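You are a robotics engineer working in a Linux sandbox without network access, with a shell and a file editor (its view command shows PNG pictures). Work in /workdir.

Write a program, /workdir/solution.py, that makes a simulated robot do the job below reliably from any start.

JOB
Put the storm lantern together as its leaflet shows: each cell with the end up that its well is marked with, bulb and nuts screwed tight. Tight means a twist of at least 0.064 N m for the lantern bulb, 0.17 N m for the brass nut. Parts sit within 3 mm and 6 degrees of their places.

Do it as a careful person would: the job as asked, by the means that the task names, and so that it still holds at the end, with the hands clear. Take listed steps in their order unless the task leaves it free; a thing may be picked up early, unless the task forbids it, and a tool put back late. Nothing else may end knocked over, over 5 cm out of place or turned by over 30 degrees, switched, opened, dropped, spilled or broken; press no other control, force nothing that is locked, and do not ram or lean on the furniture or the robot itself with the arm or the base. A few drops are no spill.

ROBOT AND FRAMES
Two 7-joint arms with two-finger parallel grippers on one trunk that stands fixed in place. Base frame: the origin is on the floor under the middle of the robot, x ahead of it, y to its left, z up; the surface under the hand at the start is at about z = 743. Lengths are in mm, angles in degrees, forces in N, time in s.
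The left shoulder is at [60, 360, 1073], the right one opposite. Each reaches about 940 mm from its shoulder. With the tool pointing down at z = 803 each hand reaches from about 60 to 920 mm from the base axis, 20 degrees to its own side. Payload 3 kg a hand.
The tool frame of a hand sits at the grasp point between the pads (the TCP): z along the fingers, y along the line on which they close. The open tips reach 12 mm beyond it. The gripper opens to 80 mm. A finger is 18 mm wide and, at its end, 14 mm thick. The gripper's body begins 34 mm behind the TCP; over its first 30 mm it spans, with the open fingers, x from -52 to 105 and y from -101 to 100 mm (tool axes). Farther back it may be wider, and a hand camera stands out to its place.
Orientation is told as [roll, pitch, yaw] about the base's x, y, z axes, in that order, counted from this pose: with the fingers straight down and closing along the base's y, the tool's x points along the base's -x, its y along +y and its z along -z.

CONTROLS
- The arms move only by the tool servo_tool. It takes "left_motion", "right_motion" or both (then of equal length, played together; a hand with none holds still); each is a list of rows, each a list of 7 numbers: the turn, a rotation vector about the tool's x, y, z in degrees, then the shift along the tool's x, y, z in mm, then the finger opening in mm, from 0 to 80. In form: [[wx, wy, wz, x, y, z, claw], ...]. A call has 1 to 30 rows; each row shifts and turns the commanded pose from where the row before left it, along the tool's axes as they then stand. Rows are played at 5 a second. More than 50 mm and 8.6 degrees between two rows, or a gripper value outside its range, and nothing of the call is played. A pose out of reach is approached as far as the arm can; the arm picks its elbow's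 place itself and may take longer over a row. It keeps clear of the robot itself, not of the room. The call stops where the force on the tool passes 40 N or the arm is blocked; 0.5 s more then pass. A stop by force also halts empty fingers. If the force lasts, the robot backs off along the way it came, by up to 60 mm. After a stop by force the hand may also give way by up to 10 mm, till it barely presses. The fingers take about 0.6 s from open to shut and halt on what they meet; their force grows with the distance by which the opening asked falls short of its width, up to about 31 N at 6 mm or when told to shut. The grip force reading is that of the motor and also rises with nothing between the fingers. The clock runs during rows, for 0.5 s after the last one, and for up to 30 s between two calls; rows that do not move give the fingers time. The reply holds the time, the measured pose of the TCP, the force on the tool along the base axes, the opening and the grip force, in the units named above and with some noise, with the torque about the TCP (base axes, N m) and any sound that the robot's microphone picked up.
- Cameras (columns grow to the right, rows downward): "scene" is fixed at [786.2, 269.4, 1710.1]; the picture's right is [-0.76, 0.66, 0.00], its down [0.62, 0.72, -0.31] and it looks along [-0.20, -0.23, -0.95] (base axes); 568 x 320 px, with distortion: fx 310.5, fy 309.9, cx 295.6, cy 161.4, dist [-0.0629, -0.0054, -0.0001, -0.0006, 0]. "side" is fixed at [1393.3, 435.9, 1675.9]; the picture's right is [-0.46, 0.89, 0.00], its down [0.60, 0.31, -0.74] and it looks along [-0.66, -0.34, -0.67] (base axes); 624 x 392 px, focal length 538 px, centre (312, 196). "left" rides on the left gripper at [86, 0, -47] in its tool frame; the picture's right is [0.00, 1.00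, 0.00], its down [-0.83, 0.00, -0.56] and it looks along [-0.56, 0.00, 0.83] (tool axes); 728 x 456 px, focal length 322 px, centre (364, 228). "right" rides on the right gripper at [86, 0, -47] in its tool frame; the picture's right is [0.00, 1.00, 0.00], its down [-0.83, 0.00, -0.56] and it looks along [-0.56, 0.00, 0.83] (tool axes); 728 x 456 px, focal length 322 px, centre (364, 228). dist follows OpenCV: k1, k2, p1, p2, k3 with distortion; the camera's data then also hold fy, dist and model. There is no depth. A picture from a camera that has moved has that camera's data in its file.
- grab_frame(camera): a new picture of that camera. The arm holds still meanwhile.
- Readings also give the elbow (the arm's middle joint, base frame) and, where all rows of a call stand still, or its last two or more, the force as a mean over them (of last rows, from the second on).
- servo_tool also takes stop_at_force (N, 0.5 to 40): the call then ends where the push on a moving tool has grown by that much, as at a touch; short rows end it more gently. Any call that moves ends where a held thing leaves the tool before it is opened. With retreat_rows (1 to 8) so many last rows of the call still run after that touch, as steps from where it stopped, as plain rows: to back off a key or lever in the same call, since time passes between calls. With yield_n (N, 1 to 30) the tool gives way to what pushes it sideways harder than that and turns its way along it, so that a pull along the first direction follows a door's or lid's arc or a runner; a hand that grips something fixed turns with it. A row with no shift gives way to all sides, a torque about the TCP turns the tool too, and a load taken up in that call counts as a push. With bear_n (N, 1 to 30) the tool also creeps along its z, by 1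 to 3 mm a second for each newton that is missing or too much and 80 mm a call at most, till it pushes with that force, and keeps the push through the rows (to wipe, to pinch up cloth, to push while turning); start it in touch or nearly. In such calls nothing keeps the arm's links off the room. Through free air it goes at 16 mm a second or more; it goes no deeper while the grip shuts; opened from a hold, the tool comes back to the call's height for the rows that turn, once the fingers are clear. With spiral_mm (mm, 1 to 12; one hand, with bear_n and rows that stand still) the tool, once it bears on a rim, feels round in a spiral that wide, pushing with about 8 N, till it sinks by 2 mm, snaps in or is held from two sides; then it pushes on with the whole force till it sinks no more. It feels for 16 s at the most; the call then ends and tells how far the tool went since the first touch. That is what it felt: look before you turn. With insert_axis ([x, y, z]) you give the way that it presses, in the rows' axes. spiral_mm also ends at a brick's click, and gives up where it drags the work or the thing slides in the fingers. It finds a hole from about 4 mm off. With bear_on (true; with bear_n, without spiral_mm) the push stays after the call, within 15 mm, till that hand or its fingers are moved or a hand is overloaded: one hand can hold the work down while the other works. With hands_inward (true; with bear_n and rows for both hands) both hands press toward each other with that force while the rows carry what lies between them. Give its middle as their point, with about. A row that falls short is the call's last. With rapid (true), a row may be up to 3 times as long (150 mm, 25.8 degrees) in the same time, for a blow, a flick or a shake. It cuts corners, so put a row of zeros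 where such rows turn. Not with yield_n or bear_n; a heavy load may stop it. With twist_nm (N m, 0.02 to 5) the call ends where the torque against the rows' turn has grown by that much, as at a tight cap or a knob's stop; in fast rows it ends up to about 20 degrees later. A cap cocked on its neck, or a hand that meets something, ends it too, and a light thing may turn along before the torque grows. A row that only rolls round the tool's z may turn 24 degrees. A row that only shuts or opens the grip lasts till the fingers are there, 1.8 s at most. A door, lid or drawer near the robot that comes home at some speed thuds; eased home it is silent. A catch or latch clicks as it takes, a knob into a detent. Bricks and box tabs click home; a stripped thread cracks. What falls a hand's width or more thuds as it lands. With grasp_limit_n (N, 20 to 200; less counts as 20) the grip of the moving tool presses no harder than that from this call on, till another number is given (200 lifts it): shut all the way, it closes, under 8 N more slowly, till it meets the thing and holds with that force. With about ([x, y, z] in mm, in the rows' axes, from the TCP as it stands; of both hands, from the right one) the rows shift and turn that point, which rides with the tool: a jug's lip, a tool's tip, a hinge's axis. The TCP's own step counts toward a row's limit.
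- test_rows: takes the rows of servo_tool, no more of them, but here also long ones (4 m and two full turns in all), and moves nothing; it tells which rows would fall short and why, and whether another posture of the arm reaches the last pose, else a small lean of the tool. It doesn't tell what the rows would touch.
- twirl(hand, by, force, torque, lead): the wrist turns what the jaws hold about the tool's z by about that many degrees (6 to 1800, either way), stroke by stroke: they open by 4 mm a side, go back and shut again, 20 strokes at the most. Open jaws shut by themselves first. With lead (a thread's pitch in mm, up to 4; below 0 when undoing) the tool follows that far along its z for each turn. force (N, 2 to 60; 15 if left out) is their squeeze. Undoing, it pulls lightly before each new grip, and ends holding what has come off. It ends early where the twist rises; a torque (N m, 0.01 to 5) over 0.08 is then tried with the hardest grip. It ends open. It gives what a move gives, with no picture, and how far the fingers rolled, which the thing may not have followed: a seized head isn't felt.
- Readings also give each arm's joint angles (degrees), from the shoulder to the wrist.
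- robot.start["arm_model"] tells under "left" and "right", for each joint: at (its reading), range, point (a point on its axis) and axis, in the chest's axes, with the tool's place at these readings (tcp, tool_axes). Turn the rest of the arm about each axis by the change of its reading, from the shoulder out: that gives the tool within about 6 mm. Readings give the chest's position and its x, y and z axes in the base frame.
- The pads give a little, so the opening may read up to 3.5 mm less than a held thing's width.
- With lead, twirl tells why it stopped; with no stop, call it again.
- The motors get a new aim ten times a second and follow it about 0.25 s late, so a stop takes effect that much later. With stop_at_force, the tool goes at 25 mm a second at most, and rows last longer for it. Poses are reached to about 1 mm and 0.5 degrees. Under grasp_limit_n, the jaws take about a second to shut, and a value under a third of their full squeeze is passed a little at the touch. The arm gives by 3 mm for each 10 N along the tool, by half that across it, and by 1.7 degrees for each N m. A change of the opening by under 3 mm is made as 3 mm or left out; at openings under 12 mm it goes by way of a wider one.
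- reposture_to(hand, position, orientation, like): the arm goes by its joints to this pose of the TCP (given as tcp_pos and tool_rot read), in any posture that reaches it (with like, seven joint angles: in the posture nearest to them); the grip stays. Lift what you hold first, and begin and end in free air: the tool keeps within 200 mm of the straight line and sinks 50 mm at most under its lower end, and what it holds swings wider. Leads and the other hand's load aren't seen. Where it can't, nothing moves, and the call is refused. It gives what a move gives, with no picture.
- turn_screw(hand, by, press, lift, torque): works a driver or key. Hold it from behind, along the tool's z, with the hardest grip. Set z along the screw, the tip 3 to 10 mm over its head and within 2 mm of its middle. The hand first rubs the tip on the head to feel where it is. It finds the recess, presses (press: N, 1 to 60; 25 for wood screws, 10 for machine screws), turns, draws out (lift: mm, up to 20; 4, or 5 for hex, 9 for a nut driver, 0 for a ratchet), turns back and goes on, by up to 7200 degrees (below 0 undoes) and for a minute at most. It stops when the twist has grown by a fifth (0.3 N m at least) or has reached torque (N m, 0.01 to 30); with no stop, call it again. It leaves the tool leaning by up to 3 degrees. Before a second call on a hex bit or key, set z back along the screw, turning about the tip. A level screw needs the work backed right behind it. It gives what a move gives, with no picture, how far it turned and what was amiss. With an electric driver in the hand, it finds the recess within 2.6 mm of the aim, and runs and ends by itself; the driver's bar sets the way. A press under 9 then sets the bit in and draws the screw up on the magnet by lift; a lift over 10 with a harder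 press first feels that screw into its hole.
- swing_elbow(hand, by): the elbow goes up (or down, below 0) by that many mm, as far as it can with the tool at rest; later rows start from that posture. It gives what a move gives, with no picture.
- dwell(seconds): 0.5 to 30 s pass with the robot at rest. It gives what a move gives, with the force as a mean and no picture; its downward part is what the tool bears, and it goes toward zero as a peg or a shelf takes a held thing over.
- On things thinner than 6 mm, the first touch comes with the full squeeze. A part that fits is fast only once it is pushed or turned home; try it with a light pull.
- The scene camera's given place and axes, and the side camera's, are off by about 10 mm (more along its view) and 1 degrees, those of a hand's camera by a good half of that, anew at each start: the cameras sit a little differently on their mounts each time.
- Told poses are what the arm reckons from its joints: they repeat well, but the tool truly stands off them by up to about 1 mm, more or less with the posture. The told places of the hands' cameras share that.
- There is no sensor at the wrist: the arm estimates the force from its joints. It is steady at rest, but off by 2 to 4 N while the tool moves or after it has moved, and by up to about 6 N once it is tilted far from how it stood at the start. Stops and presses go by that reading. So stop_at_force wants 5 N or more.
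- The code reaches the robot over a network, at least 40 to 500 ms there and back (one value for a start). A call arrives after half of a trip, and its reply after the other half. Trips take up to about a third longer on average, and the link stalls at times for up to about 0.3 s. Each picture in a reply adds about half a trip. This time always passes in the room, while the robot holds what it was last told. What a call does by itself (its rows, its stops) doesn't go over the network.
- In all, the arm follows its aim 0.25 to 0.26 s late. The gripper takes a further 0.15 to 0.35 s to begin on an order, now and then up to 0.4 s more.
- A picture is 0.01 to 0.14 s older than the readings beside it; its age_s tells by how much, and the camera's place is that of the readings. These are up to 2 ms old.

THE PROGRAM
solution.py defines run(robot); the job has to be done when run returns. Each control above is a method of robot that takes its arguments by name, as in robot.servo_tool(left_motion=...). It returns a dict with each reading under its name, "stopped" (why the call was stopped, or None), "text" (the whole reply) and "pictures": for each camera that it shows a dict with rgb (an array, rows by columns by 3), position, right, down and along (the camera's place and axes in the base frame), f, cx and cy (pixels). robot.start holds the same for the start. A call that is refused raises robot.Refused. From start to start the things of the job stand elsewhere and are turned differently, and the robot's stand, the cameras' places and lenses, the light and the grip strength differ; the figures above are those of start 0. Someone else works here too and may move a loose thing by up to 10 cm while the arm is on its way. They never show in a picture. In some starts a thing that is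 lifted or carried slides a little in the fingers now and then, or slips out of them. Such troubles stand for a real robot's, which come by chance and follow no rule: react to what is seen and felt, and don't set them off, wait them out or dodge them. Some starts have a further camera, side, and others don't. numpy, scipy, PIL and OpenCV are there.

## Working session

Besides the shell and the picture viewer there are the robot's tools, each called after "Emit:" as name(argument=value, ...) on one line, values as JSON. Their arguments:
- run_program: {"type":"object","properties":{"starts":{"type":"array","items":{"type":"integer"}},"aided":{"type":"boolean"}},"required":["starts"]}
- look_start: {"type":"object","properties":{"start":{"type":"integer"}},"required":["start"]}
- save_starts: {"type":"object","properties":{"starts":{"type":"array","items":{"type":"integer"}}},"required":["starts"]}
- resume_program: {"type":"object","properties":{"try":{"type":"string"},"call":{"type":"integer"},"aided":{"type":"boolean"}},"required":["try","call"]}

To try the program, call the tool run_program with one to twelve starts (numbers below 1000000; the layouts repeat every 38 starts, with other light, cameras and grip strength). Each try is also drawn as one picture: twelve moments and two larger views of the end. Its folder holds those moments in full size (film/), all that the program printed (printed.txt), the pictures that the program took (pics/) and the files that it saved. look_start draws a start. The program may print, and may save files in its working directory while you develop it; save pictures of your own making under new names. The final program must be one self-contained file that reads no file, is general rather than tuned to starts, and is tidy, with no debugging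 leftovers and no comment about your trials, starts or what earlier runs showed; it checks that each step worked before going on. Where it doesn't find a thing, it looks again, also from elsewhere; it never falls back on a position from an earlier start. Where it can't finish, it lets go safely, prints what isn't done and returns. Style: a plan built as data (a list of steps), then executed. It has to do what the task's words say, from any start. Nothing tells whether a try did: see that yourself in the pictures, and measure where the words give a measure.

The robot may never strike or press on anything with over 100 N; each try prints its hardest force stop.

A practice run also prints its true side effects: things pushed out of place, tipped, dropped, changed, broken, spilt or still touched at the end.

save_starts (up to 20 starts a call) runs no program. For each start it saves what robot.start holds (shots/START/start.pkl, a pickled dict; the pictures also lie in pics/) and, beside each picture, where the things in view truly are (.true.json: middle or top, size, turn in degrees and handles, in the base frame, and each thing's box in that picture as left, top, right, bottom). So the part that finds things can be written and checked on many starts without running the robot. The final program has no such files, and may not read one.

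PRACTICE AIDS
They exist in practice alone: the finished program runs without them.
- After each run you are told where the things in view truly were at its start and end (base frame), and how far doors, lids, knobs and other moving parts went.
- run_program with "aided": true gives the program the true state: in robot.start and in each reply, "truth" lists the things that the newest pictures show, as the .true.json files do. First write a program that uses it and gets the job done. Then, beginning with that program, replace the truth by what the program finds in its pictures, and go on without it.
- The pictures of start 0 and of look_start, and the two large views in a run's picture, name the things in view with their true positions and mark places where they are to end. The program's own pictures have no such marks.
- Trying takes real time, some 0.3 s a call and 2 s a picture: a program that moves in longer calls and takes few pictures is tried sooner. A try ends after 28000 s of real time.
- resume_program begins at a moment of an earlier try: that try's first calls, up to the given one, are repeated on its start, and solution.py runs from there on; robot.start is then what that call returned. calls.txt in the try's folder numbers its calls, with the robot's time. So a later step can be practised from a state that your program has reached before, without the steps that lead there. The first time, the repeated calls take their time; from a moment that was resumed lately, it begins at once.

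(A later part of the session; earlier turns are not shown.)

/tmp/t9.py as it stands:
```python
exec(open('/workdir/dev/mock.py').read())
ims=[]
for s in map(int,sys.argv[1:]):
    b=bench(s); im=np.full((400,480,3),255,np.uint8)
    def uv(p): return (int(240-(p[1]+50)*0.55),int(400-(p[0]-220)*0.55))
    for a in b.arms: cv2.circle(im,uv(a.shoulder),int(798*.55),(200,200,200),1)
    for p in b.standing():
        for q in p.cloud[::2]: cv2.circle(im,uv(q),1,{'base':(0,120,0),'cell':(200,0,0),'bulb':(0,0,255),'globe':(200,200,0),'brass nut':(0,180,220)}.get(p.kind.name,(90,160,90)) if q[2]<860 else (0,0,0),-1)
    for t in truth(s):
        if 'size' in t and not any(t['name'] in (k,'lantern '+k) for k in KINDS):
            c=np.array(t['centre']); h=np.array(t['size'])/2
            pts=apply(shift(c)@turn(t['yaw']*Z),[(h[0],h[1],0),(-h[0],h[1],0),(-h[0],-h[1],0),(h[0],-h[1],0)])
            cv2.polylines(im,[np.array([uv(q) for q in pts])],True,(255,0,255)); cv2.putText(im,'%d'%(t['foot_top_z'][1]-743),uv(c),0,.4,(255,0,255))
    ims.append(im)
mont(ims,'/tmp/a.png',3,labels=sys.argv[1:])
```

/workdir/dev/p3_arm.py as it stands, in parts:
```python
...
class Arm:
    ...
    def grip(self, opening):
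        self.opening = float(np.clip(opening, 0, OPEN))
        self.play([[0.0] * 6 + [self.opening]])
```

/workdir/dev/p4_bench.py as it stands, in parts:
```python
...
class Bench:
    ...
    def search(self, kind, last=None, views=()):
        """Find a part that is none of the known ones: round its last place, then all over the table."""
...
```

```bash
cd /workdir; for s in 51 141 56 55; do echo == $s; grep -h "stroke\|STEP" runs/044_start$s/log.txt | awk '/run the first nut down/{f=1} f' | grep -v "stroke 128 12[789] " | cut -c1-130; done
```

```text
== 51
1156 #116 STEP run the first nut down k16 call 542
1300 #116 stroke 40 40 lvl 0.46 slack -0.10 end -0.03 turns 5.45 [-0.26  0.22 21.1 ] [ 4.1 -3.5  0.7] 23.8 
1315 #116 stroke 110 109 lvl 0.40 slack 0.00 end -0.13 turns 5.75 [ 2.00e-02 -7.00e-02  2.15e+01] [ 1.6 -1.1  1.9] 23.8 
1326 #116 stroke 71 71 lvl 0.40 slack -0.12 end -0.08 turns 5.95 [ 0.87  0.07 20.6 ] [1.8 0.2 1.7] 23.8 
1331 #117 STEP set the second nut on its rod k17 call 624
1399 #123 STEP run the second nut down k18 call 657
1540 #123 stroke 39 39 lvl 0.46 slack 0.10 end 0.10 turns 5.45 [-0.09 -0.19 22.05] [-0.5 -0.1 -0.3] 24.0 
1552 #123 stroke 110 110 lvl 0.40 slack 0.08 end 0.01 turns 5.75 [-0.21  0.21 21.65] [-0.4 -1.1 -0.7] 24.0 
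1562 #123 stroke 70 70 lvl 0.40 slack 0.01 end 0.01 turns 5.95 [ 0.14 -0.39 21.55] [-2.8  2.  -1. ] 24.0 
1566 #124 STEP screw the second nut tight k19 call 738
1597 #127 stroke 110 42* lvl 0.40 slack -0.05 end -0.08 turns 6.07 [-0.2   0.73 20.75] [0.4 0.6 3.5] 24.0 
1604 #127 stroke 110 19* lvl 0.40 slack -0.08 end -0.10 turns 6.12 [-0.06 -0.28 20.95] [ 1.6 -1.3  1.2] 23.5 
1611 #127 stroke 110 20* lvl 0.40 slack -0.11 end -0.15 turns 6.18 [ 0.18  0.1  20.65] [1.8 0.7 2.2] 23.5 
1618 #127 stroke 110 5* lvl 0.40 slack -0.14 end -0.08 turns 6.19 [ 0.3   0.29 21.05] [ 1.4 -1.9  2.9] 24.0 
1626 #127 stroke 110 20* lvl 0.40 slack -0.09 end -0.15 turns 6.24 [-0.25 -0.15 21.05] [1.  1.  1.2] 23.5 
1633 #127 stroke 110 20* lvl 0.40 slack -0.16 end -0.01 turns 6.30 [-0.03 -0.14 20.95] [ 1.9 -1.   0. ] 23.5 
1638 #127 stroke 109 0* lvl 0.40 slack -0.22 end -0.13 turns 6.30 [ 0.18  0.1  20.85] [ 0.4 -0.8  3.2] 24.0 
1645 #127 stroke 108 -0* lvl 0.40 slack -0.27 end -0.06 turns 6.30 [ 1.000e-02 -0.000e+00  2.085e+01] [ 2.3 -2.6  2.1] 24.0 
1651 #127 stroke 80 0* lvl 0.19 slack -0.14 end -0.06 turns 6.30 [ 1.000e-02 -0.000e+00  2.085e+01] [1.6 0.1 3.6] 24.0 
1655 #128 STEP screw the first nut tight k20 call 789
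1675 #131 stroke 110 0* lvl 0.40 slack -0.28 end -0.18 turns 5.95 [-0.2  -0.16 21.76] [ 3.2 -0.2  2.1] 24.0 
1682 #131 stroke 110 4* lvl 0.40 slack -0.17 end -0.44 turns 5.96 [ 0.11  0.43 20.76] [ 2.8 -1.   1. ] 24.0 
1688 #131 stroke 80 0* lvl 0.19 slack -0.23 end -0.18 turns 5.96 [ 2.000e-02 -2.000e-01  2.076e+01] [ 2.5 -0.5  1.2] 24.0 
1693 #132 STEP go over the second nut again k21 call 815
1733 #135 stroke 110 109 lvl 0.40 slack 0.03 end 0.00 turns 6.60 [ 0.15  0.38 21.16] [-2.8 -2.4 -0.7] 23.5 
1741 #135 stroke 110 22* lvl 0.40 slack -0.15 end 0.10 turns 6.66 [ 0.13 -0.1  20.96] [-1.1 -3.1 -1.5] 23.8 
1754 #135 stroke 103 103 lvl 0.40 slack 0.04 end 0.01 turns 6.95 [-0.43  0.27 21.46] [ 0.2 -1.4 -1.4] 24.0 
1761 #135 stroke 80 -0* lvl 0.19 slack -0.01 end 0.03 turns 6.95 [ 0.31 -0.81 21.26] [-0.3  0.3 -1.6] 24.0 
== 141
882 #113 STEP run the first nut down k16 call 500
1003 #113 stroke 41 41 lvl 0.46 slack 0.01 end 0.02 turns 5.45 [-0.87 -0.17 21.38] [-0.4 -0.4 -0.1] 23.9 
1014 #113 stroke 110 110 lvl 0.40 slack 0.19 end 0.08 turns 5.76 [ 0.29  0.68 20.87] [1.1 3.2 0.1] 23.7 
1024 #113 stroke 70 70 lvl 0.40 slack 0.02 end -0.02 turns 5.95 [ 1.44 -0.27 20.97] [ 4.1 -2.5  0.3] 23.9 
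1028 #114 STEP set the second nut on its rod k17 call 582
1065 #120 STEP run the second nut down k18 call 605
1178 #120 stroke 41 41 lvl 0.46 slack 0.07 end 0.11 turns 5.45 [-0.31  0.11 21.85] [-3.5  0.5  0. ] 23.7 
1188 #120 stroke 110 110 lvl 0.40 slack -0.02 end -0.18 turns 5.75 [ 0.17  0.27 21.25] [ 0.2 -0.5  0. ] 23.9 
1197 #120 stroke 71 70 lvl 0.40 slack -0.15 end -0.16 turns 5.95 [ 0.23 -0.18 21.05] [1.7 0.  0.2] 23.7 
1201 #121 STEP screw the second nut tight k19 call 683
1217 #124 stroke 110 39* lvl 0.40 slack 0.05 end -0.09 turns 6.06 [-0.26 -0.55 21.55] [ 0.1  0.4 -0.6] 23.7 
1231 #124 stroke 110 109 lvl 0.40 slack 0.07 end -0.23 turns 6.36 [ 0.26  0.34 21.36] [-1.1 -1.3 -0.4] 23.9 
1243 #124 stroke 87 86 lvl 0.40 slack 0.05 end -0.26 turns 6.60 [ 0.11 -0.13 20.96] [ 1.2 -0.7 -0.3] 24.2 
1249 #124 stroke 80 13* lvl 0.19 slack 0.00 end 0.05 turns 6.63 [ 0.17  0.06 20.86] [1.5 0.2 0.3] 23.7 
1252 #125 STEP screw the first nut tight k20 call 711
1270 #128 stroke 110 27* lvl 0.40 slack -0.06 end -0.10 turns 6.02 [ 0.75 -0.3  21.34] [-0.2 -1.3  0.1] 23.7 
1274 #128 stroke 110 6* lvl 0.40 slack -0.11 end -0.39 turns 6.04 [-0.19 -0.2  21.84] [-0.5 -1.1  1. ] 23.9 
1279 #128 stroke 110 1* lvl 0.40 slack -0.44 end -0.27 turns 6.04 [ 0.15  0.22 20.65] [ 1.1 -1.3  0. ] 23.9 
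1283 #128 stroke 80 0* lvl 0.19 slack -0.22 end -0.22 turns 6.04 [ 0.09  0.03 20.64] [-0.3 -1.2  0.3] 23.9 
1287 #129 STEP go over the second nut again k21 call 742
1305 #132 stroke 110 15* lvl 0.40 slack -0.11 end -0.11 turns 6.68 [ 0.43 -0.52 21.39] [ 2.3 -0.3  0.3] 23.7 
1311 #132 stroke 110 15* lvl 0.40 slack -0.21 end -0.13 turns 6.72 [ 0.05  0.   21.49] [ 0.6 -1.3  0.7] 23.7 
1316 #132 stroke 80 1* lvl 0.19 slack -0.16 end 0.06 turns 6.72 [-0.07 -0.06 21.49] [ 0.7 -0.4  0.8] 24.2 
== 56
991 #108 STEP run the first nut down k16 call 490
1126 #108 stroke 39 39 lvl 0.46 slack -0.15 end -0.11 turns 5.45 [-0.34 -0.24 21.49] [-2.9 -1.6  0.2] 23.8 
1138 #108 stroke 110 110 lvl 0.40 slack -0.19 end -0.18 turns 5.76 [ 0.07  0.29 21.69] [-3.1 -0.5  0.3] 23.8 
1147 #108 stroke 70 70 lvl 0.40 slack -0.12 end -0.15 turns 5.95 [ 0.09 -0.12 21.59] [-1.  -0.2  0.9] 23.4 
1152 #109 STEP set the second nut on its rod k17 call 570
1216 #115 STEP run the second nut down k18 call 602
1345 #115 stroke 43 43 lvl 0.46 slack 0.06 end 0.07 turns 5.45 [-0.18 -0.15 21.17] [-0.1 -0.1  1.1] 23.8 
1358 #115 stroke 110 109 lvl 0.40 slack 0.01 end 0.13 turns 5.75 [-0.06 -0.07 20.77] [-0.4  1.2 -3. ] 24.1 
1369 #115 stroke 71 71 lvl 0.40 slack 0.10 end 0.02 turns 5.95 [ 0.04 -0.09 20.97] [0.4 0.7 1.4] 23.8 
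1373 #116 STEP screw the second nut tight k19 call 679
1399 #119 stroke 110 109 lvl 0.40 slack 0.10 end -0.13 turns 6.25 [ 0.11 -0.44 20.97] [-0.4  3.1  1.1] 24.1 
1415 #119 stroke 110 110 lvl 0.40 slack 0.09 end -0.12 turns 6.56 [-0.13  0.17 20.78] [ 0.2  2.1 -0.5] 23.8 
1422 #119 stroke 15 15 lvl 0.40 slack -0.02 end -0.19 turns 6.60 [-0.88  0.03 21.27] [ 0.3 -2.1  0.8] 23.8 
1432 #119 stroke 80 46* lvl 0.19 slack 0.01 end 0.09 turns 6.73 [-0.13  0.17 20.98] [ 0.4  1.9 -0.4] 23.8 
1436 #120 STEP screw the first nut tight k20 call 707
1462 #123 stroke 110 1* lvl 0.40 slack -0.30 end -0.19 turns 5.95 [-2.600e-01  2.000e-02  2.121e+01] [-0.3 -0.8 -0.3] 24.1 
1469 #123 stroke 110 20* lvl 0.40 slack -0.25 end -0.10 turns 6.01 [ 0.1  -0.   21.21] [-0.4  0.   2.3] 23.8 
1475 #123 stroke 110 3* lvl 0.40 slack -0.18 end -0.20 turns 6.02 [-0.000e+00  2.000e-02  2.101e+01] [-2.2  0.   1.9] 24.1 
1480 #123 stroke 110 -0* lvl 0.40 slack -0.26 end -0.09 turns 6.02 [-0.1   0.04 21.01] [-1.2  0.1  1.8] 23.8 
1486 #123 stroke 80 0* lvl 0.19 slack -0.10 end -0.10 turns 6.02 [-0.000e+00  2.000e-02  2.101e+01] [-1.1 -0.2  1.7] 23.8 
1490 #124 STEP go over the second nut again k21 call 743
1515 #127 stroke 110 18* lvl 0.40 slack -0.05 end 0.00 turns 6.78 [-0.8   0.31 20.93] [-1.4  1.  -0.1] 23.8 
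1527 #127 stroke 110 109 lvl 0.40 slack 0.07 end -0.11 turns 7.08 [ 0.1  -0.2  20.83] [1.  1.8 0.5] 23.8 
1543 #127 stroke 107 108 lvl 0.40 slack -0.03 end -0.10 turns 7.38 [ 0.1  -0.2  20.83] [0.7 0.8 0.8] 23.8 
1553 #127 stroke 80 48* lvl 0.19 slack 0.10 end 0.07 turns 7.51 [-0.08  0.35 20.53] [0.8 2.4 0.8] 23.8 
== 55
1108 #137 STEP run the first nut down k16 call 605
1232 #137 stroke 40 40 lvl 0.46 slack 0.02 end 0.12 turns 5.45 [ 0.07  0.18 21.2 ] [1.3 0.  0.3] 24.1 
1245 #137 stroke 110 110 lvl 0.40 slack 0.23 end -0.06 turns 5.76 [-0.15  0.2  21.6 ] [ 1.4 -0.5  0.8] 23.6 
1254 #137 stroke 70 71 lvl 0.40 slack -0.03 end -0.00 turns 5.95 [ 0.12 -0.23 20.9 ] [0.8 0.2 1.5] 24.1 
1258 #138 STEP set the second nut on its rod k17 call 684
1309 #144 STEP run the second nut down k18 call 712
1441 #144 stroke 37 38 lvl 0.46 slack -0.18 end -0.37 turns 5.45 [-0.29  0.28 21.3 ] [-3.9 -0.6  0.4] 24.0 
1456 #144 stroke 110 110 lvl 0.40 slack -0.16 end -0.26 turns 5.76 [-0.03  0.17 20.9 ] [-1.9 -1.7 -0.4] 24.1 
1469 #144 stroke 70 70 lvl 0.40 slack -0.10 end -0.27 turns 5.95 [-2.00e-02 -1.40e-01  2.07e+01] [-3.9 -0.5 -1. ] 23.8 
1473 #145 STEP screw the second nut tight k19 call 793
1488 #148 stroke 110 3* lvl 0.40 slack -0.43 end -0.43 turns 5.96 [-0.53  0.07 21.19] [-3.4 -2.  -0.3] 24.1 
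1494 #148 stroke 110 16* lvl 0.40 slack -0.15 end -0.44 turns 6.00 [-0.16 -0.13 21.19] [-3.2  0.6  1.6] 24.0 
1499 #148 stroke 110 5* lvl 0.40 slack -0.35 end -0.45 turns 6.02 [-2.000e-02  4.000e-02  2.119e+01] [-5.5 -1.7 -1.5] 23.6 
1504 #148 stroke 110 5* lvl 0.40 slack -0.24 end -0.24 turns 6.03 [-1.000e-02  2.600e-01  2.129e+01] [-2.5 -0.5  0.6] 23.6 
1510 #148 stroke 80 12* lvl 0.19 slack -0.36 end -0.10 turns 6.07 [-0.17 -0.13 21.29] [-2.7  0.3 -1.3] 23.6 
1514 #149 STEP screw the first nut tight k20 call 825
1542 #152 stroke 110 34* lvl 0.40 slack 0.02 end 0.11 turns 6.04 [ 0.03  0.26 21.2 ] [ 1.9 -1.9  0.9] 23.6 
1548 #152 stroke 110 2* lvl 0.40 slack -0.05 end 0.06 turns 6.05 [-0.09 -0.04 21.1 ] [ 1.1 -1.1  0.3] 23.6 
1558 #152 stroke 110 63* lvl 0.40 slack 0.18 end 0.05 turns 6.22 [-0.41 -0.83 21.4 ] [ 1.9 -2.1  1.8] 23.6 
1564 #152 stroke 110 2* lvl 0.40 slack -0.08 end 0.18 turns 6.23 [ 0.12  0.48 21.2 ] [ 1.1 -1.5  1.7] 23.6 
1572 #152 stroke 110 35* lvl 0.40 slack 0.21 end 0.03 turns 6.33 [-0.21 -0.53 21.3 ] [ 1.6 -0.9  0.7] 23.6 
1578 #152 stroke 98 5* lvl 0.40 slack 0.14 end 0.04 turns 6.34 [ 0.22  0.52 21.11] [ 1.5 -0.9  2. ] 23.6 
1583 #152 stroke 94 6* lvl 0.40 slack 0.24 end 0.08 turns 6.36 [-1.00e-02  5.40e-01  2.12e+01] [ 1.2 -0.5  2.6] 23.6 
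1588 #152 stroke 80 3* lvl 0.19 slack 0.15 end 0.32 turns 6.37 [-0.07  0.18 21.2 ] [ 2.  -2.3  1.5] 23.6 
1591 #153 STEP go over the second nut again k21 call 874
1617 #156 stroke 110 1* lvl 0.40 slack -0.41 end -0.09 turns 6.07 [-0.52 -0.09 21.39] [-1.6 -0.8 -0.2] 24.0 
1622 #156 stroke 110 0* lvl 0.40 slack -0.24 end -0.15 turns 6.07 [-0.11 -0.   21.39] [-4.6  0.3  0. ] 24.0 
1626 #156 stroke 80 2* lvl 0.19 slack -0.14 end -0.02 turns 6.08 [-0.11 -0.   21.49] [-2.3 -1.9  0.2] 23.6 
```

```bash
cd /workdir; for r in runs/034_start* runs/038_start*; do echo == $r; grep -h "stroke" $r/log.txt | grep " nut'" | python3 -c "
import sys,re
out=[]
for l in sys.stdin:
    m=re.search(r'stroke (\d+) (-?\d+)(\*?) lvl ([\d.]+) slack ([-\d.]+) end ([-\d.]+) turns ([\d.]+)',l)
    nuts=re.findall(r\"' nut', ([-\d.]+)\",l); base=re.findall(r\"'base', ([-\d.]+)\",l)
    b=float(base[0]) if base else 0
    out.append('%s%s/%s(%s) t%s %s'%(m[2],m[3],m[4],m[5],m[7],[int((float(n)-b+180)%360-180) for n in nuts]))
print('\n'.join(out[1:]))
"; done 2>&1 | head -150
```

```text
== runs/034_start1
Traceback (most recent call last):
  File "<string>", line 8, in <module>
    out.append('%s%s/%s(%s) t%s %s'%(m[2],m[3],m[4],m[5],m[7],[int((float(n)-b+180)%360-180) for n in nuts]))
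                                     ~^^^
TypeError: 'NoneType' object is not subscriptable
== runs/034_start12
Traceback (most recent call last):
  File "<string>", line 8, in <module>
    out.append('%s%s/%s(%s) t%s %s'%(m[2],m[3],m[4],m[5],m[7],[int((float(n)-b+180)%360-180) for n in nuts]))
                                     ~^^^
TypeError: 'NoneType' object is not subscriptable
== runs/034_start14
Traceback (most recent call last):
  File "<string>", line 8, in <module>
    out.append('%s%s/%s(%s) t%s %s'%(m[2],m[3],m[4],m[5],m[7],[int((float(n)-b+180)%360-180) for n in nuts]))
                                     ~^^^
TypeError: 'NoneType' object is not subscriptable
== runs/034_start15
Traceback (most recent call last):
  File "<string>", line 8, in <module>
    out.append('%s%s/%s(%s) t%s %s'%(m[2],m[3],m[4],m[5],m[7],[int((float(n)-b+180)%360-180) for n in nuts]))
                                     ~^^^
TypeError: 'NoneType' object is not subscriptable
== runs/034_start16
Traceback (most recent call last):
  File "<string>", line 8, in <module>
    out.append('%s%s/%s(%s) t%s %s'%(m[2],m[3],m[4],m[5],m[7],[int((float(n)-b+180)%360-180) for n in nuts]))
                                     ~^^^
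TypeError: 'NoneType' object is not subscriptable
== runs/034_start17
Traceback (most recent call last):
  File "<string>", line 8, in <module>
    out.append('%s%s/%s(%s) t%s %s'%(m[2],m[3],m[4],m[5],m[7],[int((float(n)-b+180)%360-180) for n in nuts]))
                                     ~^^^
TypeError: 'NoneType' object is not subscriptable
== runs/034_start19
Traceback (most recent call last):
  File "<string>", line 8, in <module>
    out.append('%s%s/%s(%s) t%s %s'%(m[2],m[3],m[4],m[5],m[7],[int((float(n)-b+180)%360-180) for n in nuts]))
                                     ~^^^
TypeError: 'NoneType' object is not subscriptable
== runs/034_start20
Traceback (most recent call last):
  File "<string>", line 8, in <module>
    out.append('%s%s/%s(%s) t%s %s'%(m[2],m[3],m[4],m[5],m[7],[int((float(n)-b+180)%360-180) for n in nuts]))
                                     ~^^^
TypeError: 'NoneType' object is not subscriptable
== runs/034_start21
Traceback (most recent call last):
  File "<string>", line 8, in <module>
    out.append('%s%s/%s(%s) t%s %s'%(m[2],m[3],m[4],m[5],m[7],[int((float(n)-b+180)%360-180) for n in nuts]))
                                     ~^^^
TypeError: 'NoneType' object is not subscriptable
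== runs/034_start22
Traceback (most recent call last):
  File "<string>", line 8, in <module>
    out.append('%s%s/%s(%s) t%s %s'%(m[2],m[3],m[4],m[5],m[7],[int((float(n)-b+180)%360-180) for n in nuts]))
                                     ~^^^
TypeError: 'NoneType' object is not subscriptable
== runs/034_start25
Traceback (most recent call last):
  File "<string>", line 8, in <module>
    out.append('%s%s/%s(%s) t%s %s'%(m[2],m[3],m[4],m[5],m[7],[int((float(n)-b+180)%360-180) for n in nuts]))
                                     ~^^^
TypeError: 'NoneType' object is not subscriptable
== runs/034_start3
Traceback (most recent call last):
  File "<string>", line 8, in <module>
    out.append('%s%s/%s(%s) t%s %s'%(m[2],m[3],m[4],m[5],m[7],[int((float(n)-b+180)%360-180) for n in nuts]))
                                     ~^^^
TypeError: 'NoneType' object is not subscriptable
== runs/038_start26
71/0.40(-0.10) t5.95 [159]
110/0.40(0.09) t5.75 [168, 159]
70/0.40(0.00) t5.95 [100, 160]
109/0.40(0.06) t6.25 [69, 160]
110/0.40(-0.14) t6.56 [67, 160]
14*/0.40(-0.02) t6.60 [67, 160]
15*/0.19(0.05) t6.64 [67, 159]
13*/0.40(0.00) t5.99 [67, 157]
11*/0.40(-0.15) t6.02 [67, 158]
18*/0.19(-0.29) t6.07 [67, 156]
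110/0.40(-0.03) t6.94 [66, 156]
109/0.40(0.03) t7.25 [65, 156]
15/0.40(0.05) t7.29 [65, 156]
1*/0.19(-0.14) t7.29 [65, 156]
== runs/038_start28
71/0.40(0.01) t5.95 [19]
110/0.40(0.06) t5.75 [143, 19]
70/0.40(-0.20) t5.95 [70, 19]
31*/0.40(-0.09) t6.04 [49, 19]
6*/0.40(-0.21) t6.05 [44, 19]
52*/0.40(-0.04) t6.20 [30, 19]
2*/0.40(-0.07) t6.21 [30, 19]
0*/0.40(-0.11) t6.21 [30, 19]
0*/0.19(-0.07) t6.21 [30, 19]
15*/0.40(-0.06) t5.99 [30, 6]
16*/0.40(-0.00) t6.04 [30, 4]
24*/0.40(0.06) t6.10 [30, -2]
96*/0.40(0.01) t6.37 [30, -11]
82/0.40(-0.09) t6.60 [29, -13]
3*/0.19(0.10) t6.61 [29, -13]
0*/0.40(-0.21) t6.21 [29, -13]
0*/0.40(-0.19) t6.21 [29, -13]
0*/0.19(-0.30) t6.21 [30, -13]
== runs/038_start30
70/0.40(0.08) t5.95 [19]
110/0.40(-0.03) t5.76 [19, -151]
70/0.40(-0.10) t5.95 [19, 139]
58*/0.40(-0.17) t6.11 [19, 111]
64*/0.40(-0.02) t6.29 [19, 110]
3*/0.40(-0.11) t6.29 [19, 110]
0*/0.40(-0.24) t6.30 [19, 110]
0*/0.19(-0.04) t6.30 [19, 109]
41*/0.40(-0.02) t6.06 [11, 109]
44*/0.40(0.05) t6.18 [11, 109]
14*/0.40(-0.03) t6.22 [10, 109]
43*/0.40(0.03) t6.34 [10, 109]
12*/0.40(-0.10) t6.37 [10, 109]
15*/0.40(-0.17) t6.41 [10, 109]
11*/0.19(-0.05) t6.45 [10, 109]
2*/0.40(-0.14) t6.30 [9, 109]
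1*/0.40(-0.23) t6.30 [9, 109]
2*/0.19(0.05) t6.31 [9, 109]
== runs/038_start32

== runs/038_start33
71/0.40(0.04) t5.95 [-79]
110/0.40(0.02) t5.76 [64, -79]
70/0.40(0.05) t5.95 [-4, -78]
38*/0.40(-0.03) t6.06 [-42, -78]
4*/0.40(0.00) t6.07 [-43, -78]
4*/0.40(-0.05) t6.08 [-44, -78]
3*/0.19(0.08) t6.08 [-44, -78]
30*/0.40(-0.04) t6.03 [-44, -98]
109/0.40(0.19) t6.34 [-44, -105]
7*/0.40(0.12) t6.36 [-44, -106]
9*/0.40(0.13) t6.38 [-44, -106]
6*/0.19(0.09) t6.40 [-44, -106]
6*/0.40(0.01) t6.10 [-44, -106]
7*/0.40(0.13) t6.12 [-44, -106]
4*/0.19(0.11) t6.13 [-44, -106]
== runs/038_start35
71/0.40(0.20) t5.95 [167]
109/0.40(-0.17) t5.75 [-87, 167]
70/0.40(-0.09) t5.95 [-157, 167]
30*/0.40(-0.05) t6.03 [170, 167]
1*/0.40(-0.07) t6.04 [169, 167]
7*/0.40(0.00) t6.05 [165, 167]
```

```bash
cd /workdir; cat > /tmp/st.py <<'EOF'
import re,glob,numpy as np
rows=[]
for f in sorted(glob.glob('runs/04[034]_start*/log.txt')):
    step=None; data={}; grip=[]
    for l in open(f):
        if 'STEP' in l: step=l.split('STEP')[1].split(' k')[0].strip()
        m=re.search(r'closed (.*?) ([\d.]+) ([\d.]+) \[',l)
        if m and 'nut' in m[1]: grip.append(float(m[3]))
        m=re.search(r'stroke (\d+) (-?\d+)(\*?) lvl ([\d.]+) slack ([-\d.]+) end ([-\d.]+) turns ([\d.]+)',l)
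        if m and 'nut' in step:
            k='first' if 'first' in step else 'second'
            data.setdefault(k,[]).append((float(m[1]),float(m[2]),bool(m[3]),float(m[4]),float(m[5]),float(m[6]),float(m[7])))
    for k,d in data.items():
        d=np.array(d,float); free=d[d[:,6]<5.8]; late=d[(d[:,6]>=5.94)][1:]
        lim=late[late[:,3]>0.3]
        print(f[5:17].ljust(13),k.ljust(6),'grip %.0f'%np.mean(grip),'slack %+.2f±%.2f end %+.2f±%.2f'%(free[:,4].mean(),free[:,4].std(),free[:,5].mean(),free[:,5].std()),'spur',int(free[:,2].sum()),'T %.2f'%d[-1,6],' '.join('%d%s(%.2f)'%(r[1],'*' if r[2] else '',max(0.05,r[3]+r[4])) for r in lim[:7]))
EOF
python3 /tmp/st.py
```

```text
040_start40/  first  grip 33 slack +0.01±0.06 end +0.02±0.07 spur 0 T 6.64 44*(0.50) 48*(0.49) 16*(0.36) 77*(0.43) 49(0.51)
040_start40/  second grip 33 slack -0.00±0.06 end +0.03±0.08 spur 0 T 7.26 110(0.47) 31*(0.28) 93*(0.34) 4*(0.37) 109(0.51) 36*(0.38) 84(0.42)
040_start41/  first  grip 37 slack +0.00±0.07 end +0.02±0.07 spur 0 T 6.41 15*(0.28) 19*(0.37) 102*(0.44) 11*(0.38) 11*(0.28)
040_start41/  second grip 37 slack +0.08±0.08 end +0.03±0.08 spur 0 T 6.61 48*(0.28) 109(0.50) 77(0.50) 3*(0.36) 1*(0.29)
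040_start42/  first  grip 33 slack +0.09±0.08 end +0.12±0.08 spur 0 T 6.10 25*(0.39) 26*(0.33) 2*(0.36) 1*(0.31)
040_start42/  second grip 33 slack +0.10±0.07 end +0.10±0.07 spur 0 T 7.14 36*(0.31) 15*(0.41) 3*(0.22) 19*(0.39) 19*(0.39) 25*(0.40) 3*(0.27)
040_start43/  first  grip 24 slack -0.09±0.06 end -0.08±0.05 spur 0 T 6.63 28*(0.41) 9*(0.28) 77*(0.36) 49*(0.36) 69(0.38)
040_start43/  second grip 24 slack -0.09±0.06 end -0.07±0.05 spur 0 T 7.24 110(0.26) 12*(0.35) 110(0.27) 109(0.24) 104*(0.25) 17*(0.26)
040_start44/  first  grip 41 slack +0.10±0.07 end +0.07±0.05 spur 0 T 6.61 93*(0.44) 35*(0.47) 9*(0.58) 28*(0.61) 31*(0.66) 1*(0.39) 35(0.56)
040_start44/  second grip 41 slack +0.10±0.06 end +0.14±0.06 spur 0 T 7.29 110(0.40) 94*(0.51) 30(0.61) 7*(0.44) 109(0.58) 101*(0.63) 16(0.60)
040_start45/  first  grip 39 slack -0.04±0.08 end -0.02±0.06 spur 0 T 5.95 
040_start47/  first  grip 45 slack -0.01±0.07 end -0.03±0.07 spur 0 T 5.97 4*(0.30) 5*(0.29)
040_start47/  second grip 45 slack -0.01±0.06 end -0.02±0.08 spur 0 T 6.89 27*(0.42) 20*(0.44) 18*(0.38) 1*(0.14) 19*(0.24) 1*(0.20) 1*(0.19)
040_start64/  first  grip 41 slack -0.23±0.09 end -0.24±0.09 spur 4 T 5.97 8*(0.23)
040_start64/  second grip 41 slack -0.02±0.09 end +0.04±0.08 spur 0 T 6.29 53*(0.46) 35*(0.45) 6*(0.34) 6*(0.33) 5*(0.41) 8*(0.34)
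040_start70/  first  grip 42 slack -0.09±0.05 end -0.05±0.05 spur 0 T 5.97 6*(0.28) 1*(0.25)
040_start70/  second grip 42 slack -0.09±0.04 end -0.07±0.06 spur 0 T 6.17 45*(0.27) 1*(0.20) 27*(0.39) 0*(0.25) 1*(0.28) 2*(0.36) 2*(0.17)
040_start72/  first  grip 24 slack +0.16±0.04 end +0.17±0.05 spur 0 T 7.20 109(0.57) 109(0.56) 15(0.48)
040_start72/  second grip 24 slack +0.15±0.04 end +0.13±0.06 spur 0 T 9.04 110(0.54) 110(0.44) 15(0.49) 110(0.33) 110(0.44) 14(0.52) 110(0.45)
040_start73/  first  grip 26 slack +0.19±0.04 end +0.19±0.07 spur 0 T 7.15 110(0.42) 110(0.72) 14(0.64)
040_start73/  second grip 26 slack +0.19±0.07 end +0.18±0.07 spur 0 T 7.35 109(0.53) 109(0.58) 15(0.46) 110(0.52) 110(0.75) 15(0.62)
040_start99/  first  grip 33 slack +0.12±0.06 end +0.10±0.07 spur 0 T 6.60 110(0.56) 110(0.49) 16(0.62)
040_start99/  second grip 33 slack +0.12±0.08 end +0.10±0.07 spur 0 T 7.28 110(0.38) 110(0.48) 15(0.51) 109(0.57) 12*(0.32) 109(0.61)
043_start102  first  grip 41 slack +0.17±0.09 end +0.19±0.06 spur 0 T 6.62 28*(0.38) 109(0.53) 97(0.75)
043_start102  second grip 41 slack -0.12±0.08 end -0.08±0.08 spur 0 T 6.08 16*(0.20) 23*(0.32) 1*(0.28) 1*(0.23) 4*(0.23) 3*(0.23)
043_start107  first  grip 32 slack -0.01±0.04 end -0.01±0.06 spur 0 T 6.02 8*(0.18) 13*(0.37)
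043_start107  second grip 32 slack -0.00±0.05 end +0.02±0.05 spur 0 T 6.43 76*(0.47) 43*(0.34) 13*(0.35) 11*(0.50) 10*(0.31) 11*(0.32)
043_start39/  first  grip 31 slack -0.11±0.11 end -0.08±0.09 spur 0 T 6.62 109(0.44) 37*(0.42) 69*(0.49) 18(0.50)
043_start39/  second grip 31 slack +0.07±0.08 end +0.09±0.11 spur 0 T 7.31 109(0.34) 39*(0.34) 86(0.44) 109(0.54) 102*(0.51) 23(0.36)
043_start46/  first  grip 32 slack +0.17±0.08 end +0.22±0.08 spur 0 T 6.61 110(0.58) 110(0.69) 15(0.58)
043_start46/  second grip 32 slack +0.00±0.04 end +0.01±0.06 spur 0 T 7.40 110(0.56) 110(0.55) 15(0.59) 109(0.46) 109(0.48) 15(0.32)
043_start50/  first  grip 26 slack +0.02±0.06 end +0.03±0.04 spur 0 T 6.64 109(0.60) 109(0.50) 16(0.65)
043_start50/  second grip 26 slack +0.16±0.05 end +0.17±0.06 spur 0 T 9.08 109(0.56) 110(0.74) 15(0.63) 109(0.68) 109(0.68) 15(0.71) 110(0.65)
043_start63/  first  grip 24 slack +0.03±0.08 end +0.06±0.05 spur 0 T 6.62 109(0.40) 109(0.54) 15(0.39)
043_start63/  second grip 24 slack -0.02±0.06 end -0.04±0.07 spur 0 T 7.42 13*(0.34) 19*(0.45) 109(0.38) 93(0.37) 0*(0.16) 110(0.19) 110(0.23)
043_start76/  first  grip 41 slack +0.14±0.06 end +0.15±0.07 spur 0 T 6.61 12*(0.40) 63*(0.55) 33*(0.54) 109(0.62) 16(0.63)
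043_start76/  second grip 41 slack +0.16±0.06 end +0.17±0.06 spur 0 T 7.25 33*(0.31) 10*(0.47) 109(0.60) 82(0.61) 109(0.61) 109(0.52) 15(0.57)
043_start81/  first  grip 44 slack -0.17±0.06 end -0.13±0.08 spur 0 T 6.05 6*(0.25) 23*(0.34) 3*(0.20) 3*(0.31)
043_start81/  second grip 44 slack -0.15±0.08 end -0.14±0.06 spur 0 T 6.06 24*(0.21) 6*(0.27) 8*(0.26) 1*(0.22) 2*(0.24)
043_start83/  first  grip 23 slack +0.02±0.06 end -0.00±0.06 spur 0 T 6.63 21*(0.18) 109(0.40) 22*(0.40) 81(0.21)
043_start83/  second grip 23 slack -0.01±0.06 end +0.01±0.05 spur 0 T 7.26 110(0.24) 110(0.41) 14(0.35) 109(0.36) 8*(0.29) 109(0.32)
044_start141  first  grip 26 slack -0.03±0.08 end -0.01±0.08 spur 0 T 6.04 27*(0.34) 6*(0.29) 1*(0.05)
044_start141  second grip 26 slack -0.04±0.08 end -0.07±0.11 spur 0 T 6.72 39*(0.45) 109(0.47) 86(0.45) 15*(0.29) 15*(0.19)
044_start49/  first  grip 35 slack -0.03±0.08 end -0.03±0.06 spur 0 T 6.15 17*(0.27) 3*(0.30) 32*(0.45) 4*(0.34) 10*(0.32)
044_start49/  second grip 35 slack -0.03±0.10 end +0.01±0.10 spur 0 T 6.19 88*(0.23) -1*(0.12) 0*(0.10) 0*(0.16) 0*(0.12)
044_start51/  first  grip 32 slack -0.12±0.09 end -0.14±0.10 spur 0 T 5.96 0*(0.12) 4*(0.23)
044_start51/  second grip 32 slack +0.05±0.08 end +0.04±0.07 spur 0 T 6.95 42*(0.35) 19*(0.32) 20*(0.29) 5*(0.26) 20*(0.31) 20*(0.24) 0*(0.18)
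044_start52/  first  grip 25 slack +0.08±0.05 end +0.09±0.06 spur 0 T 6.78 110(0.55) 110(0.33) 15(0.49)
044_start52/  second grip 25 slack +0.04±0.07 end +0.04±0.07 spur 0 T 7.55 109(0.47) 110(0.46) 15(0.44) 17*(0.41) 109(0.52) 108(0.46)
044_start53/  first  grip 35 slack -0.03±0.05 end -0.03±0.05 spur 0 T 6.62 2*(0.11) 37*(0.41) 109(0.48) 41*(0.32) 44(0.44)
044_start53/  second grip 35 slack -0.09±0.08 end -0.07±0.07 spur 0 T 6.21 0*(0.05) 39*(0.11) 9*(0.32) 33*(0.34) 2*(0.25) 1*(0.24) 4*(0.39)
044_start55/  first  grip 32 slack +0.09±0.08 end +0.09±0.08 spur 0 T 6.37 34*(0.42) 2*(0.35) 63*(0.58) 2*(0.32) 35*(0.61) 5*(0.54) 6*(0.64)
044_start55/  second grip 32 slack -0.27±0.09 end -0.29±0.06 spur 0 T 6.08 3*(0.05) 16*(0.25) 5*(0.05) 5*(0.16) 1*(0.05) 0*(0.16)
044_start56/  first  grip 28 slack -0.12±0.06 end -0.11±0.05 spur 0 T 6.02 1*(0.10) 20*(0.15) 3*(0.22) 0*(0.14)
044_start56/  second grip 28 slack +0.06±0.04 end +0.09±0.04 spur 0 T 7.51 109(0.50) 110(0.49) 15(0.38) 18*(0.35) 109(0.47) 108(0.37)
044_start57/  first  grip 42 slack +0.27±0.10 end +0.26±0.08 spur 0 T 6.85 109(0.52) 109(0.73) 15(0.78)
044_start57/  second grip 42 slack +0.27±0.11 end +0.25±0.07 spur 0 T 8.14 109(0.49) 109(0.71) 16(0.71) 109(0.55) 109(0.75) 16(0.70)
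044_start58/  first  grip 33 slack -0.02±0.10 end +0.00±0.08 spur 0 T 6.60 109(0.32) 26*(0.42) 30*(0.40) 68(0.39)
044_start58/  second grip 33 slack +0.03±0.08 end +0.00±0.08 spur 0 T 7.25 44*(0.23) 25*(0.31) 1*(0.17) 26*(0.46) 88*(0.39) 29*(0.47) 21(0.44)
044_start59/  first  grip 26 slack +0.01±0.05 end -0.02±0.04 spur 0 T 6.61 109(0.41) 110(0.47) 16(0.43)
044_start59/  second grip 26 slack +0.04±0.05 end +0.05±0.05 spur 0 T 7.35 109(0.45) 109(0.61) 15(0.41) 109(0.33) 109(0.53) 16(0.49)
044_start67/  first  grip 30 slack +0.06±0.06 end +0.04±0.08 spur 0 T 6.61 37*(0.27) 14*(0.37) 82*(0.42) 24*(0.45) 78(0.61)
044_start67/  second grip 30 slack +0.08±0.06 end +0.07±0.08 spur 0 T 7.40 50*(0.40) 109(0.26) 75(0.57) 109(0.25) 110(0.32) 15(0.23)
044_start92/  first  grip 34 slack -0.02±0.07 end +0.01±0.08 spur 0 T 6.39 14*(0.44) 64*(0.42) 67*(0.48) 5*(0.36) 6*(0.30)
044_start92/  second grip 34 slack -0.03±0.08 end -0.04±0.06 spur 0 T 7.25 33*(0.26) 19*(0.34) 109(0.52) 2*(0.24) 71(0.52) 109(0.45) 54*(0.38)
```

```bash
cd /workdir/dev; cat dbg.py deep.py res.py t9.py build.sh
```

```text
import pickle as _pk, time as _tm, os as _os, traceback as _tb
_VIEWS=[]; _LOG=open('log.txt','w')
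def DEBUG(*a):
    print('%.0f'%max(x.reply['t'] for x in _B[0].arms), '#%d'%(len(_VIEWS)-1), *[np.round(x,2) if isinstance(x,(float,np.ndarray,np.floating)) else x for x in a],file=_LOG,flush=True)
def look(self):
    r=self.robot.grab_frame(camera=self.side); pic=r['pictures'][self.side]
    v=View(self,pic)
    _VIEWS.append(dict(side=self.side,tool=self.tool.copy(),width=self.width,pic={k:pic[k] for k in pic if k!='rgb'},t=self.reply['t'],mount=self.mount_error.copy(),
        jpg=cv2.imencode('.png',np.asarray(pic['rgb']))[1],truth=r.get('truth'),
        held=self.held and (self.held.kind.name,self.hold.copy()),tag=TAG[0],parts=_B and [(p.kind.name,p.pose.copy(),p.placed) for p in _B[0].standing()]))
    v.n=len(_VIEWS)-1
    return v
Arm.look=look
TAG=['']; _B=[]
def SAVE():
    _pk.dump(_VIEWS,open('views.pkl','wb'))
def STATE(b,name):
    _pk.dump(dict(t=max(a.reply['t'] for a in b.arms),base=b.base.pose,parts=[(p.kind.name,p.pose,p.placed) for p in b.parts],border=b.border,marks=b.marks,mount=[a.mount_error for a in b.arms],
      arms=[(a.opening,a.held and b.parts.index(a.held),a.hold,a.aim) for a in b.arms]),open(name+'.pkl','wb'))
    DEBUG('STATE',name)
def RESTORE(b,f):
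    d=_pk.load(open(f,'rb')); b.base=Part(KINDS['base'],d['base'],True); b.parts=[Part(KINDS[n],p,pl) for n,p,pl in d['parts']]; b.border=d['border']; b.marks=d['marks']; b.home=b.base.pose
    for a,m,(o,h,hold,aim) in zip(b.arms,d['mount'],d['arms']): a.mount_error=m; a.opening=o; a.held=None if h is None else b.parts[h]; a.hold=hold
def P(p): return '[%.1f %.1f %.1f|t%.1f y%.1f]'%(*p[:3,3],angle_between(p[:3,2],Z),bearing(p[:3,0]))

def TRUE(arm,place,gently):
    if not _DEEP[0] or not gently: return ''
    arm.look(); return [(t['name'][-4:],t['yaw'],t['centre'][2],t['tilt']) for t in _VIEWS[-1]['truth'] or [] if t['name'] in('brass nut','lantern bulb','lantern base') and t['centre'][2]>800]
_DEEP=[0]

def TRACE(): return str(__import__('sys').exc_info()[1])+' @ '+' < '.join('%s:%d'%(f.name,f.lineno) for f in _tb.extract_tb(__import__('sys').exc_info()[2])[::-1])
def MARK(plan):
    b=_B[0]; k=sum(s.done for s in plan); TAG[0]=plan[k].title
    _pk.dump(dict(t=max(a.reply['t'] for a in b.arms),base=b.base.pose,parts=[(p.kind.name,p.pose,p.placed) for p in b.parts],border=b.border,marks=b.marks,mount=[a.mount_error for a in b.arms],
      arms=[(a.opening,a.held and b.parts.index(a.held),a.hold,a.aim) for a in b.arms],k=k,calls=_N[0],
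      places=[(0,0)]*_K[0]+[(s.place and s.place.part in b.parts and [b.parts.index(s.place.part)],s.place and s.place.turns) for s in plan]),open('k%02d.pkl'%(k+_K[0]),'wb'))
    return 'k%d call %d'%(k+_K[0],_N[0])
_K=[0]
_N=[0]
class _Counted:
    def __init__(s,r): s.r=r
    def __getattr__(s,n):
        v=getattr(s.r,n)
        if n in('start','Refused'): return v
        def f(**k):
            out=v(**k); _N[0]+=1
            snd=__import__('re').findall(r'[^\n]*(?:sound|microphone|thud|click|crack|hear)[^\n]*',out.get('text',''))
            if out.get('stopped') and not k.get('stop_at_force') and not k.get('twist_nm') or snd: DEBUG('CALL',_N[0],n,out.get('stopped'),snd)
            return out
        return f
_run=run; _init=Bench.__init__
def _binit(s,r): _init(s,r); _B[:]=[s]
Bench.__init__=_binit
def run(robot):
    t=_tm.time()
    try: _run(_Counted(robot))
    except SystemExit: pass
    except Exception: print(_tb.format_exc()[-900:])
    finally: SAVE(); print('real %.0f cpu %.0f'%(_tm.time()-t,_tm.process_time()))
_DEEP[0]=1

def RESUME(run,k):
    global build_plan
    f='/workdir/runs/%s/k%02d.pkl'%(run,k); d=_pk.load(open(f,'rb')); _K[0]=k; _N[0]=d['calls']; bp=build_plan
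    def clean(p):
        q=p.copy(); q[:3,:3]=Rotation.from_matrix(p[:3,:3]).as_matrix(); return q
    def survey(b):
        RESTORE(b,f)
        for p in [b.base,*b.parts]: p.pose=clean(p.pose)
    def plan(marks):
        pl=bp(marks)
        for s,(i,t) in zip(pl,d['places']):
            if i: s.place.part=_B[0].parts[i[0]]; s.place.turns=t
        return pl[k:]
    Bench.survey=survey; build_plan=plan
def yaws(a):
    a.look(); return [int(t['yaw']) for t in _VIEWS[-1]['truth'] if t['name'] in('brass nut','lantern base')]
def exp(job,place):
    arm=job.reach(place); thread, seat = place.thread, job.seat(place)
    across = seat @ downward(180 if seat[:3, 0] @ arm.tool[:3, 0] > 0 else 0)
    def go(h,by,tw,sw):
        start = moved(across @ turn(-by / 2 * Z), (.5+h) * Z)
        arm.grip(32); arm.move(arm.aim @ turn(turn_between(arm.aim, start)[2] * Z), start); arm.grip(0); a=arm.torque@arm.tool[:3,2]; w=arm.width
        st=arm.follow([start@turn(by*Z)],swing=sw,twist_nm=tw)
        return '%.0f%s(%.2f>%.2f w%.1f)%s'%(turn_between(start,arm.tool)[2],'*' if st else '',a,arm.torque@arm.tool[:3,2],w,yaws(arm)[:2])
    print(21,[go(21,110,.9,2) for _ in range(3)])
    print(18,[go(18,64,.9,2) for _ in range(3)])
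    print(15,[go(15,44,.9,2) for _ in range(3)])
    print('15 fast',[go(15,44,.9,8) for _ in range(2)])
    print('15 slow',[go(15,44,.9,.7) for _ in range(2)])
    print('15 thr',[go(15,44,t,2) for t in (.3,.4,.5,.6)])
    arm.grip(32); arm.move(moved(across,22*Z)); arm.grip(0); z=arm.tool[2,3]; print(arm.force)
    for k in range(5):
        arm.play([[0.]*6+[0.]]*3,bear_n=30); print(round(arm.tool[2,3]-z,1),arm.force,arm.reply['stopped'])
        if arm.tool[2,3]-z<-6: break
    arm.grip(32)
    raise SystemExit
Job.tighten=exp
RESUME('034_start1',18)
#!/bin/bash
# build.sh tailfile -> solution.py
cd /workdir/dev
cat p0_head.py p1_geom.py p2_shapes.py p2_parts.py p2_view.py p2_find.py p3_arm.py p4_bench.py p5_plan.py p6_hands.py p7_job.py p8_run.py "$@" > ../solution.py
python3 -m py_compile ../solution.py
```

```bash
cd /workdir; cat > /tmp/st2.py <<'EOF'
import re,glob,numpy as np
for f in sorted(glob.glob('runs/04[034]_start*/log.txt')):
    step=None; d=[]; grip=[]
    for l in open(f):
        if 'STEP' in l: step=l.split('STEP')[1].split(' k')[0].strip()
        m=re.search(r'closed (.*?) ([\d.]+) ([\d.]+) \[',l)
        if m and 'bulb' in m[1]: grip.append(float(m[3]))
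        m=re.search(r'stroke (\d+) (-?\d+)(\*?) lvl ([\d.]+) slack ([-\d.]+) end ([-\d.]+) turns ([\d.]+)',l)
        if m and 'bulb' in step:
            d.append((float(m[1]),float(m[2]),bool(m[3]),float(m[4]),float(m[5]),float(m[6]),float(m[7])))
    if not d: continue
    d=np.array(d,float); free=d[d[:,6]<2.7]; late=d[(d[:,6]>=2.7)]
    b=free[:,4:6].mean()
    print(f[5:17].ljust(13),'grip %.0f'%np.mean(grip),'b %+.2f sd %.2f %.2f'%(b,free[:,4].std(),free[:,5].std()),'spur',int(free[:,2].sum()),' '.join('%.2f'%t for t in late[:1,6]),'T %.2f'%d[-1,6],' '.join('%d%s(%+.2f)'%(r[1],'*' if r[2] else '',r[4]-b) for r in late[:7]))
EOF
python3 /tmp/st2.py; grep -h "CALL" runs/04[034]_start*/log.txt | grep -io "sound[^']*\|crack[^']*\|microphone[^']*" | sort | uniq -c | sort -rn | head
```

```text
040_start40/  grip 33 b +0.07 sd 0.05 0.07 spur 0 2.89 T 2.92 77*(-0.06) 3*(-0.03) 3*(+0.00) 3*(+0.19)
040_start41/  grip 37 b +0.02 sd 0.05 0.06 spur 0 2.91 T 2.93 81*(-0.03) 3*(-0.05) 3*(+0.09) 3*(+0.05)
040_start42/  grip 33 b -0.06 sd 0.07 0.05 spur 0 2.91 T 2.93 83*(+0.03) 3*(+0.15) 2*(-0.04) 2*(+0.02)
040_start43/  grip 24 b -0.12 sd 0.07 0.06 spur 1 2.70 T 2.88 104*(-0.04) 1*(-0.03) 9*(-0.03) 45*(-0.04) 2*(-0.02) 4*(+0.07) 4*(+0.05)
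040_start44/  grip 41 b +0.05 sd 0.08 0.04 spur 0 2.90 T 2.92 80*(-0.00) 1*(-0.01) 4*(+0.06) 2*(+0.12)
040_start45/  grip 39 b +0.10 sd 0.07 0.07 spur 0 2.91 T 2.93 81*(-0.04) 2*(-0.14) 3*(-0.03) 3*(+0.15)
040_start47/  grip 45 b +0.02 sd 0.04 0.05 spur 0 2.91 T 2.92 81*(+0.05) 1*(-0.14) 1*(+0.02) 3*(-0.05)
040_start64/  grip 41 b -0.04 sd 0.13 0.07 spur 0 2.72 T 2.93 15*(+0.08) 35*(+0.19) 31*(-0.22) 3*(-0.00) 3*(-0.00) 3*(-0.10)
040_start70/  grip 43 b -0.03 sd 0.06 0.04 spur 0 2.89 T 2.91 76*(-0.05) 4*(+0.03) 2*(-0.14) 1*(-0.09)
040_start72/  grip 24 b +0.16 sd 0.05 0.05 spur 0 2.94 T 2.96 93*(+0.00) 2*(-0.07) 3*(+0.00) 3*(-0.03)
040_start73/  grip 26 b +0.14 sd 0.05 0.07 spur 0 2.91 T 2.93 81*(+0.07) 3*(-0.11) 3*(+0.02) 3*(+0.03)
040_start99/  grip 33 b +0.03 sd 0.05 0.07 spur 0 2.91 T 2.93 83*(+0.06) 1*(+0.03) 3*(+0.07) 2*(+0.11)
043_start102  grip 41 b -0.14 sd 0.10 0.07 spur 12 2.72 T 2.91 12*(+0.07) 8*(+0.05) 10*(-0.03) 40*(-0.07) 1*(-0.04) 7*(+0.04) 1*(-0.01)
043_start103  grip 33 b +0.03 sd 0.11 0.07 spur 0 2.91 T 2.93 82*(+0.19) 1*(+0.02) 2*(+0.05) 3*(+0.05)
043_start107  grip 32 b +0.00 sd 0.05 0.04 spur 0 2.88 T 2.92 71*(-0.00) 10*(-0.02) 2*(+0.04) 3*(-0.12)
043_start39/  grip 31 b -0.11 sd 0.09 0.07 spur 10 2.70 T 2.92 9*(+0.04) 11*(+0.00) 63*(-0.10) 2*(-0.01) 2*(-0.13) 2*(+0.04)
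043_start46/  grip 32 b +0.12 sd 0.06 0.04 spur 0 2.90 T 2.92 80*(+0.03) 1*(-0.10) 2*(-0.03) 3*(+0.13)
043_start48/  grip 25 b -0.05 sd 0.08 0.10 spur 0 2.89 T 2.92 76*(-0.09) 6*(-0.11) 2*(+0.04) 3*(+0.11)
043_start50/  grip 26 b +0.17 sd 0.08 0.06 spur 0 2.90 T 2.96 80*(+0.10) 13*(-0.06) 2*(+0.02) 5*(+0.04)
043_start63/  grip 24 b +0.04 sd 0.05 0.07 spur 0 2.90 T 2.92 79*(-0.02) 4*(-0.04) 2*(-0.16) 2*(+0.03)
043_start76/  grip 41 b +0.11 sd 0.07 0.04 spur 0 2.91 T 2.93 82*(+0.05) 1*(-0.08) 3*(-0.01) 2*(+0.00)
043_start81/  grip 44 b -0.15 sd 0.09 0.07 spur 7 2.75 T 2.88 104(-0.09) 2*(-0.06) 43*(-0.13) 2*(-0.06) 1*(-0.03) 1*(+0.02)
043_start83/  grip 23 b -0.02 sd 0.07 0.06 spur 0 2.91 T 2.93 81*(-0.07) 3*(+0.02) 4*(+0.10) 2*(+0.00)
044_start141  grip 26 b -0.05 sd 0.09 0.08 spur 0 2.89 T 2.93 77*(+0.03) 5*(+0.03) 4*(+0.15) 4*(+0.12)
044_start49/  grip 35 b +0.03 sd 0.06 0.08 spur 0 2.91 T 2.93 82*(-0.06) 2*(+0.01) 3*(+0.03) 3*(+0.11)
044_start51/  grip 32 b +0.02 sd 0.06 0.07 spur 0 2.91 T 2.94 81*(+0.02) 3*(-0.04) 4*(+0.01) 4*(-0.04)
044_start52/  grip 25 b +0.09 sd 0.05 0.08 spur 0 2.90 T 2.94 80*(-0.01) 4*(+0.11) 4*(+0.04) 3*(+0.05)
044_start53/  grip 35 b -0.07 sd 0.10 0.06 spur 2 2.75 T 2.90 62*(+0.03) 40*(-0.03) 11*(+0.00) 2*(-0.13) 2*(+0.04)
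044_start55/  grip 32 b +0.10 sd 0.09 0.07 spur 0 2.91 T 2.94 81*(+0.00) 3*(-0.16) 4*(-0.01) 4*(-0.06)
044_start56/  grip 28 b +0.06 sd 0.05 0.04 spur 0 2.90 T 2.92 78*(+0.00) 1*(+0.05) 5*(-0.02) 4*(+0.05)
044_start57/  grip 42 b +0.27 sd 0.08 0.11 spur 0 2.91 T 2.95 82*(-0.07) 2*(+0.07) 10*(-0.06) 2*(+0.04)
044_start58/  grip 33 b -0.01 sd 0.06 0.07 spur 1 2.74 T 2.91 91*(-0.01) 49*(-0.07) 8*(+0.06) 3*(-0.07) 2*(+0.02)
044_start59/  grip 26 b -0.09 sd 0.07 0.08 spur 4 2.78 T 2.90 46*(+0.06) 10*(-0.04) 21*(+0.10) 4*(-0.09) 5*(-0.06) 2*(+0.04)
044_start67/  grip 30 b +0.05 sd 0.08 0.06 spur 0 2.91 T 2.93 81*(+0.08) 4*(-0.01) 2*(+0.02) 4*(-0.13)
044_start92/  grip 34 b -0.01 sd 0.05 0.06 spur 0 2.91 T 2.93 82*(-0.00) 2*(-0.03) 2*(+0.06) 3*(+0.16)
```

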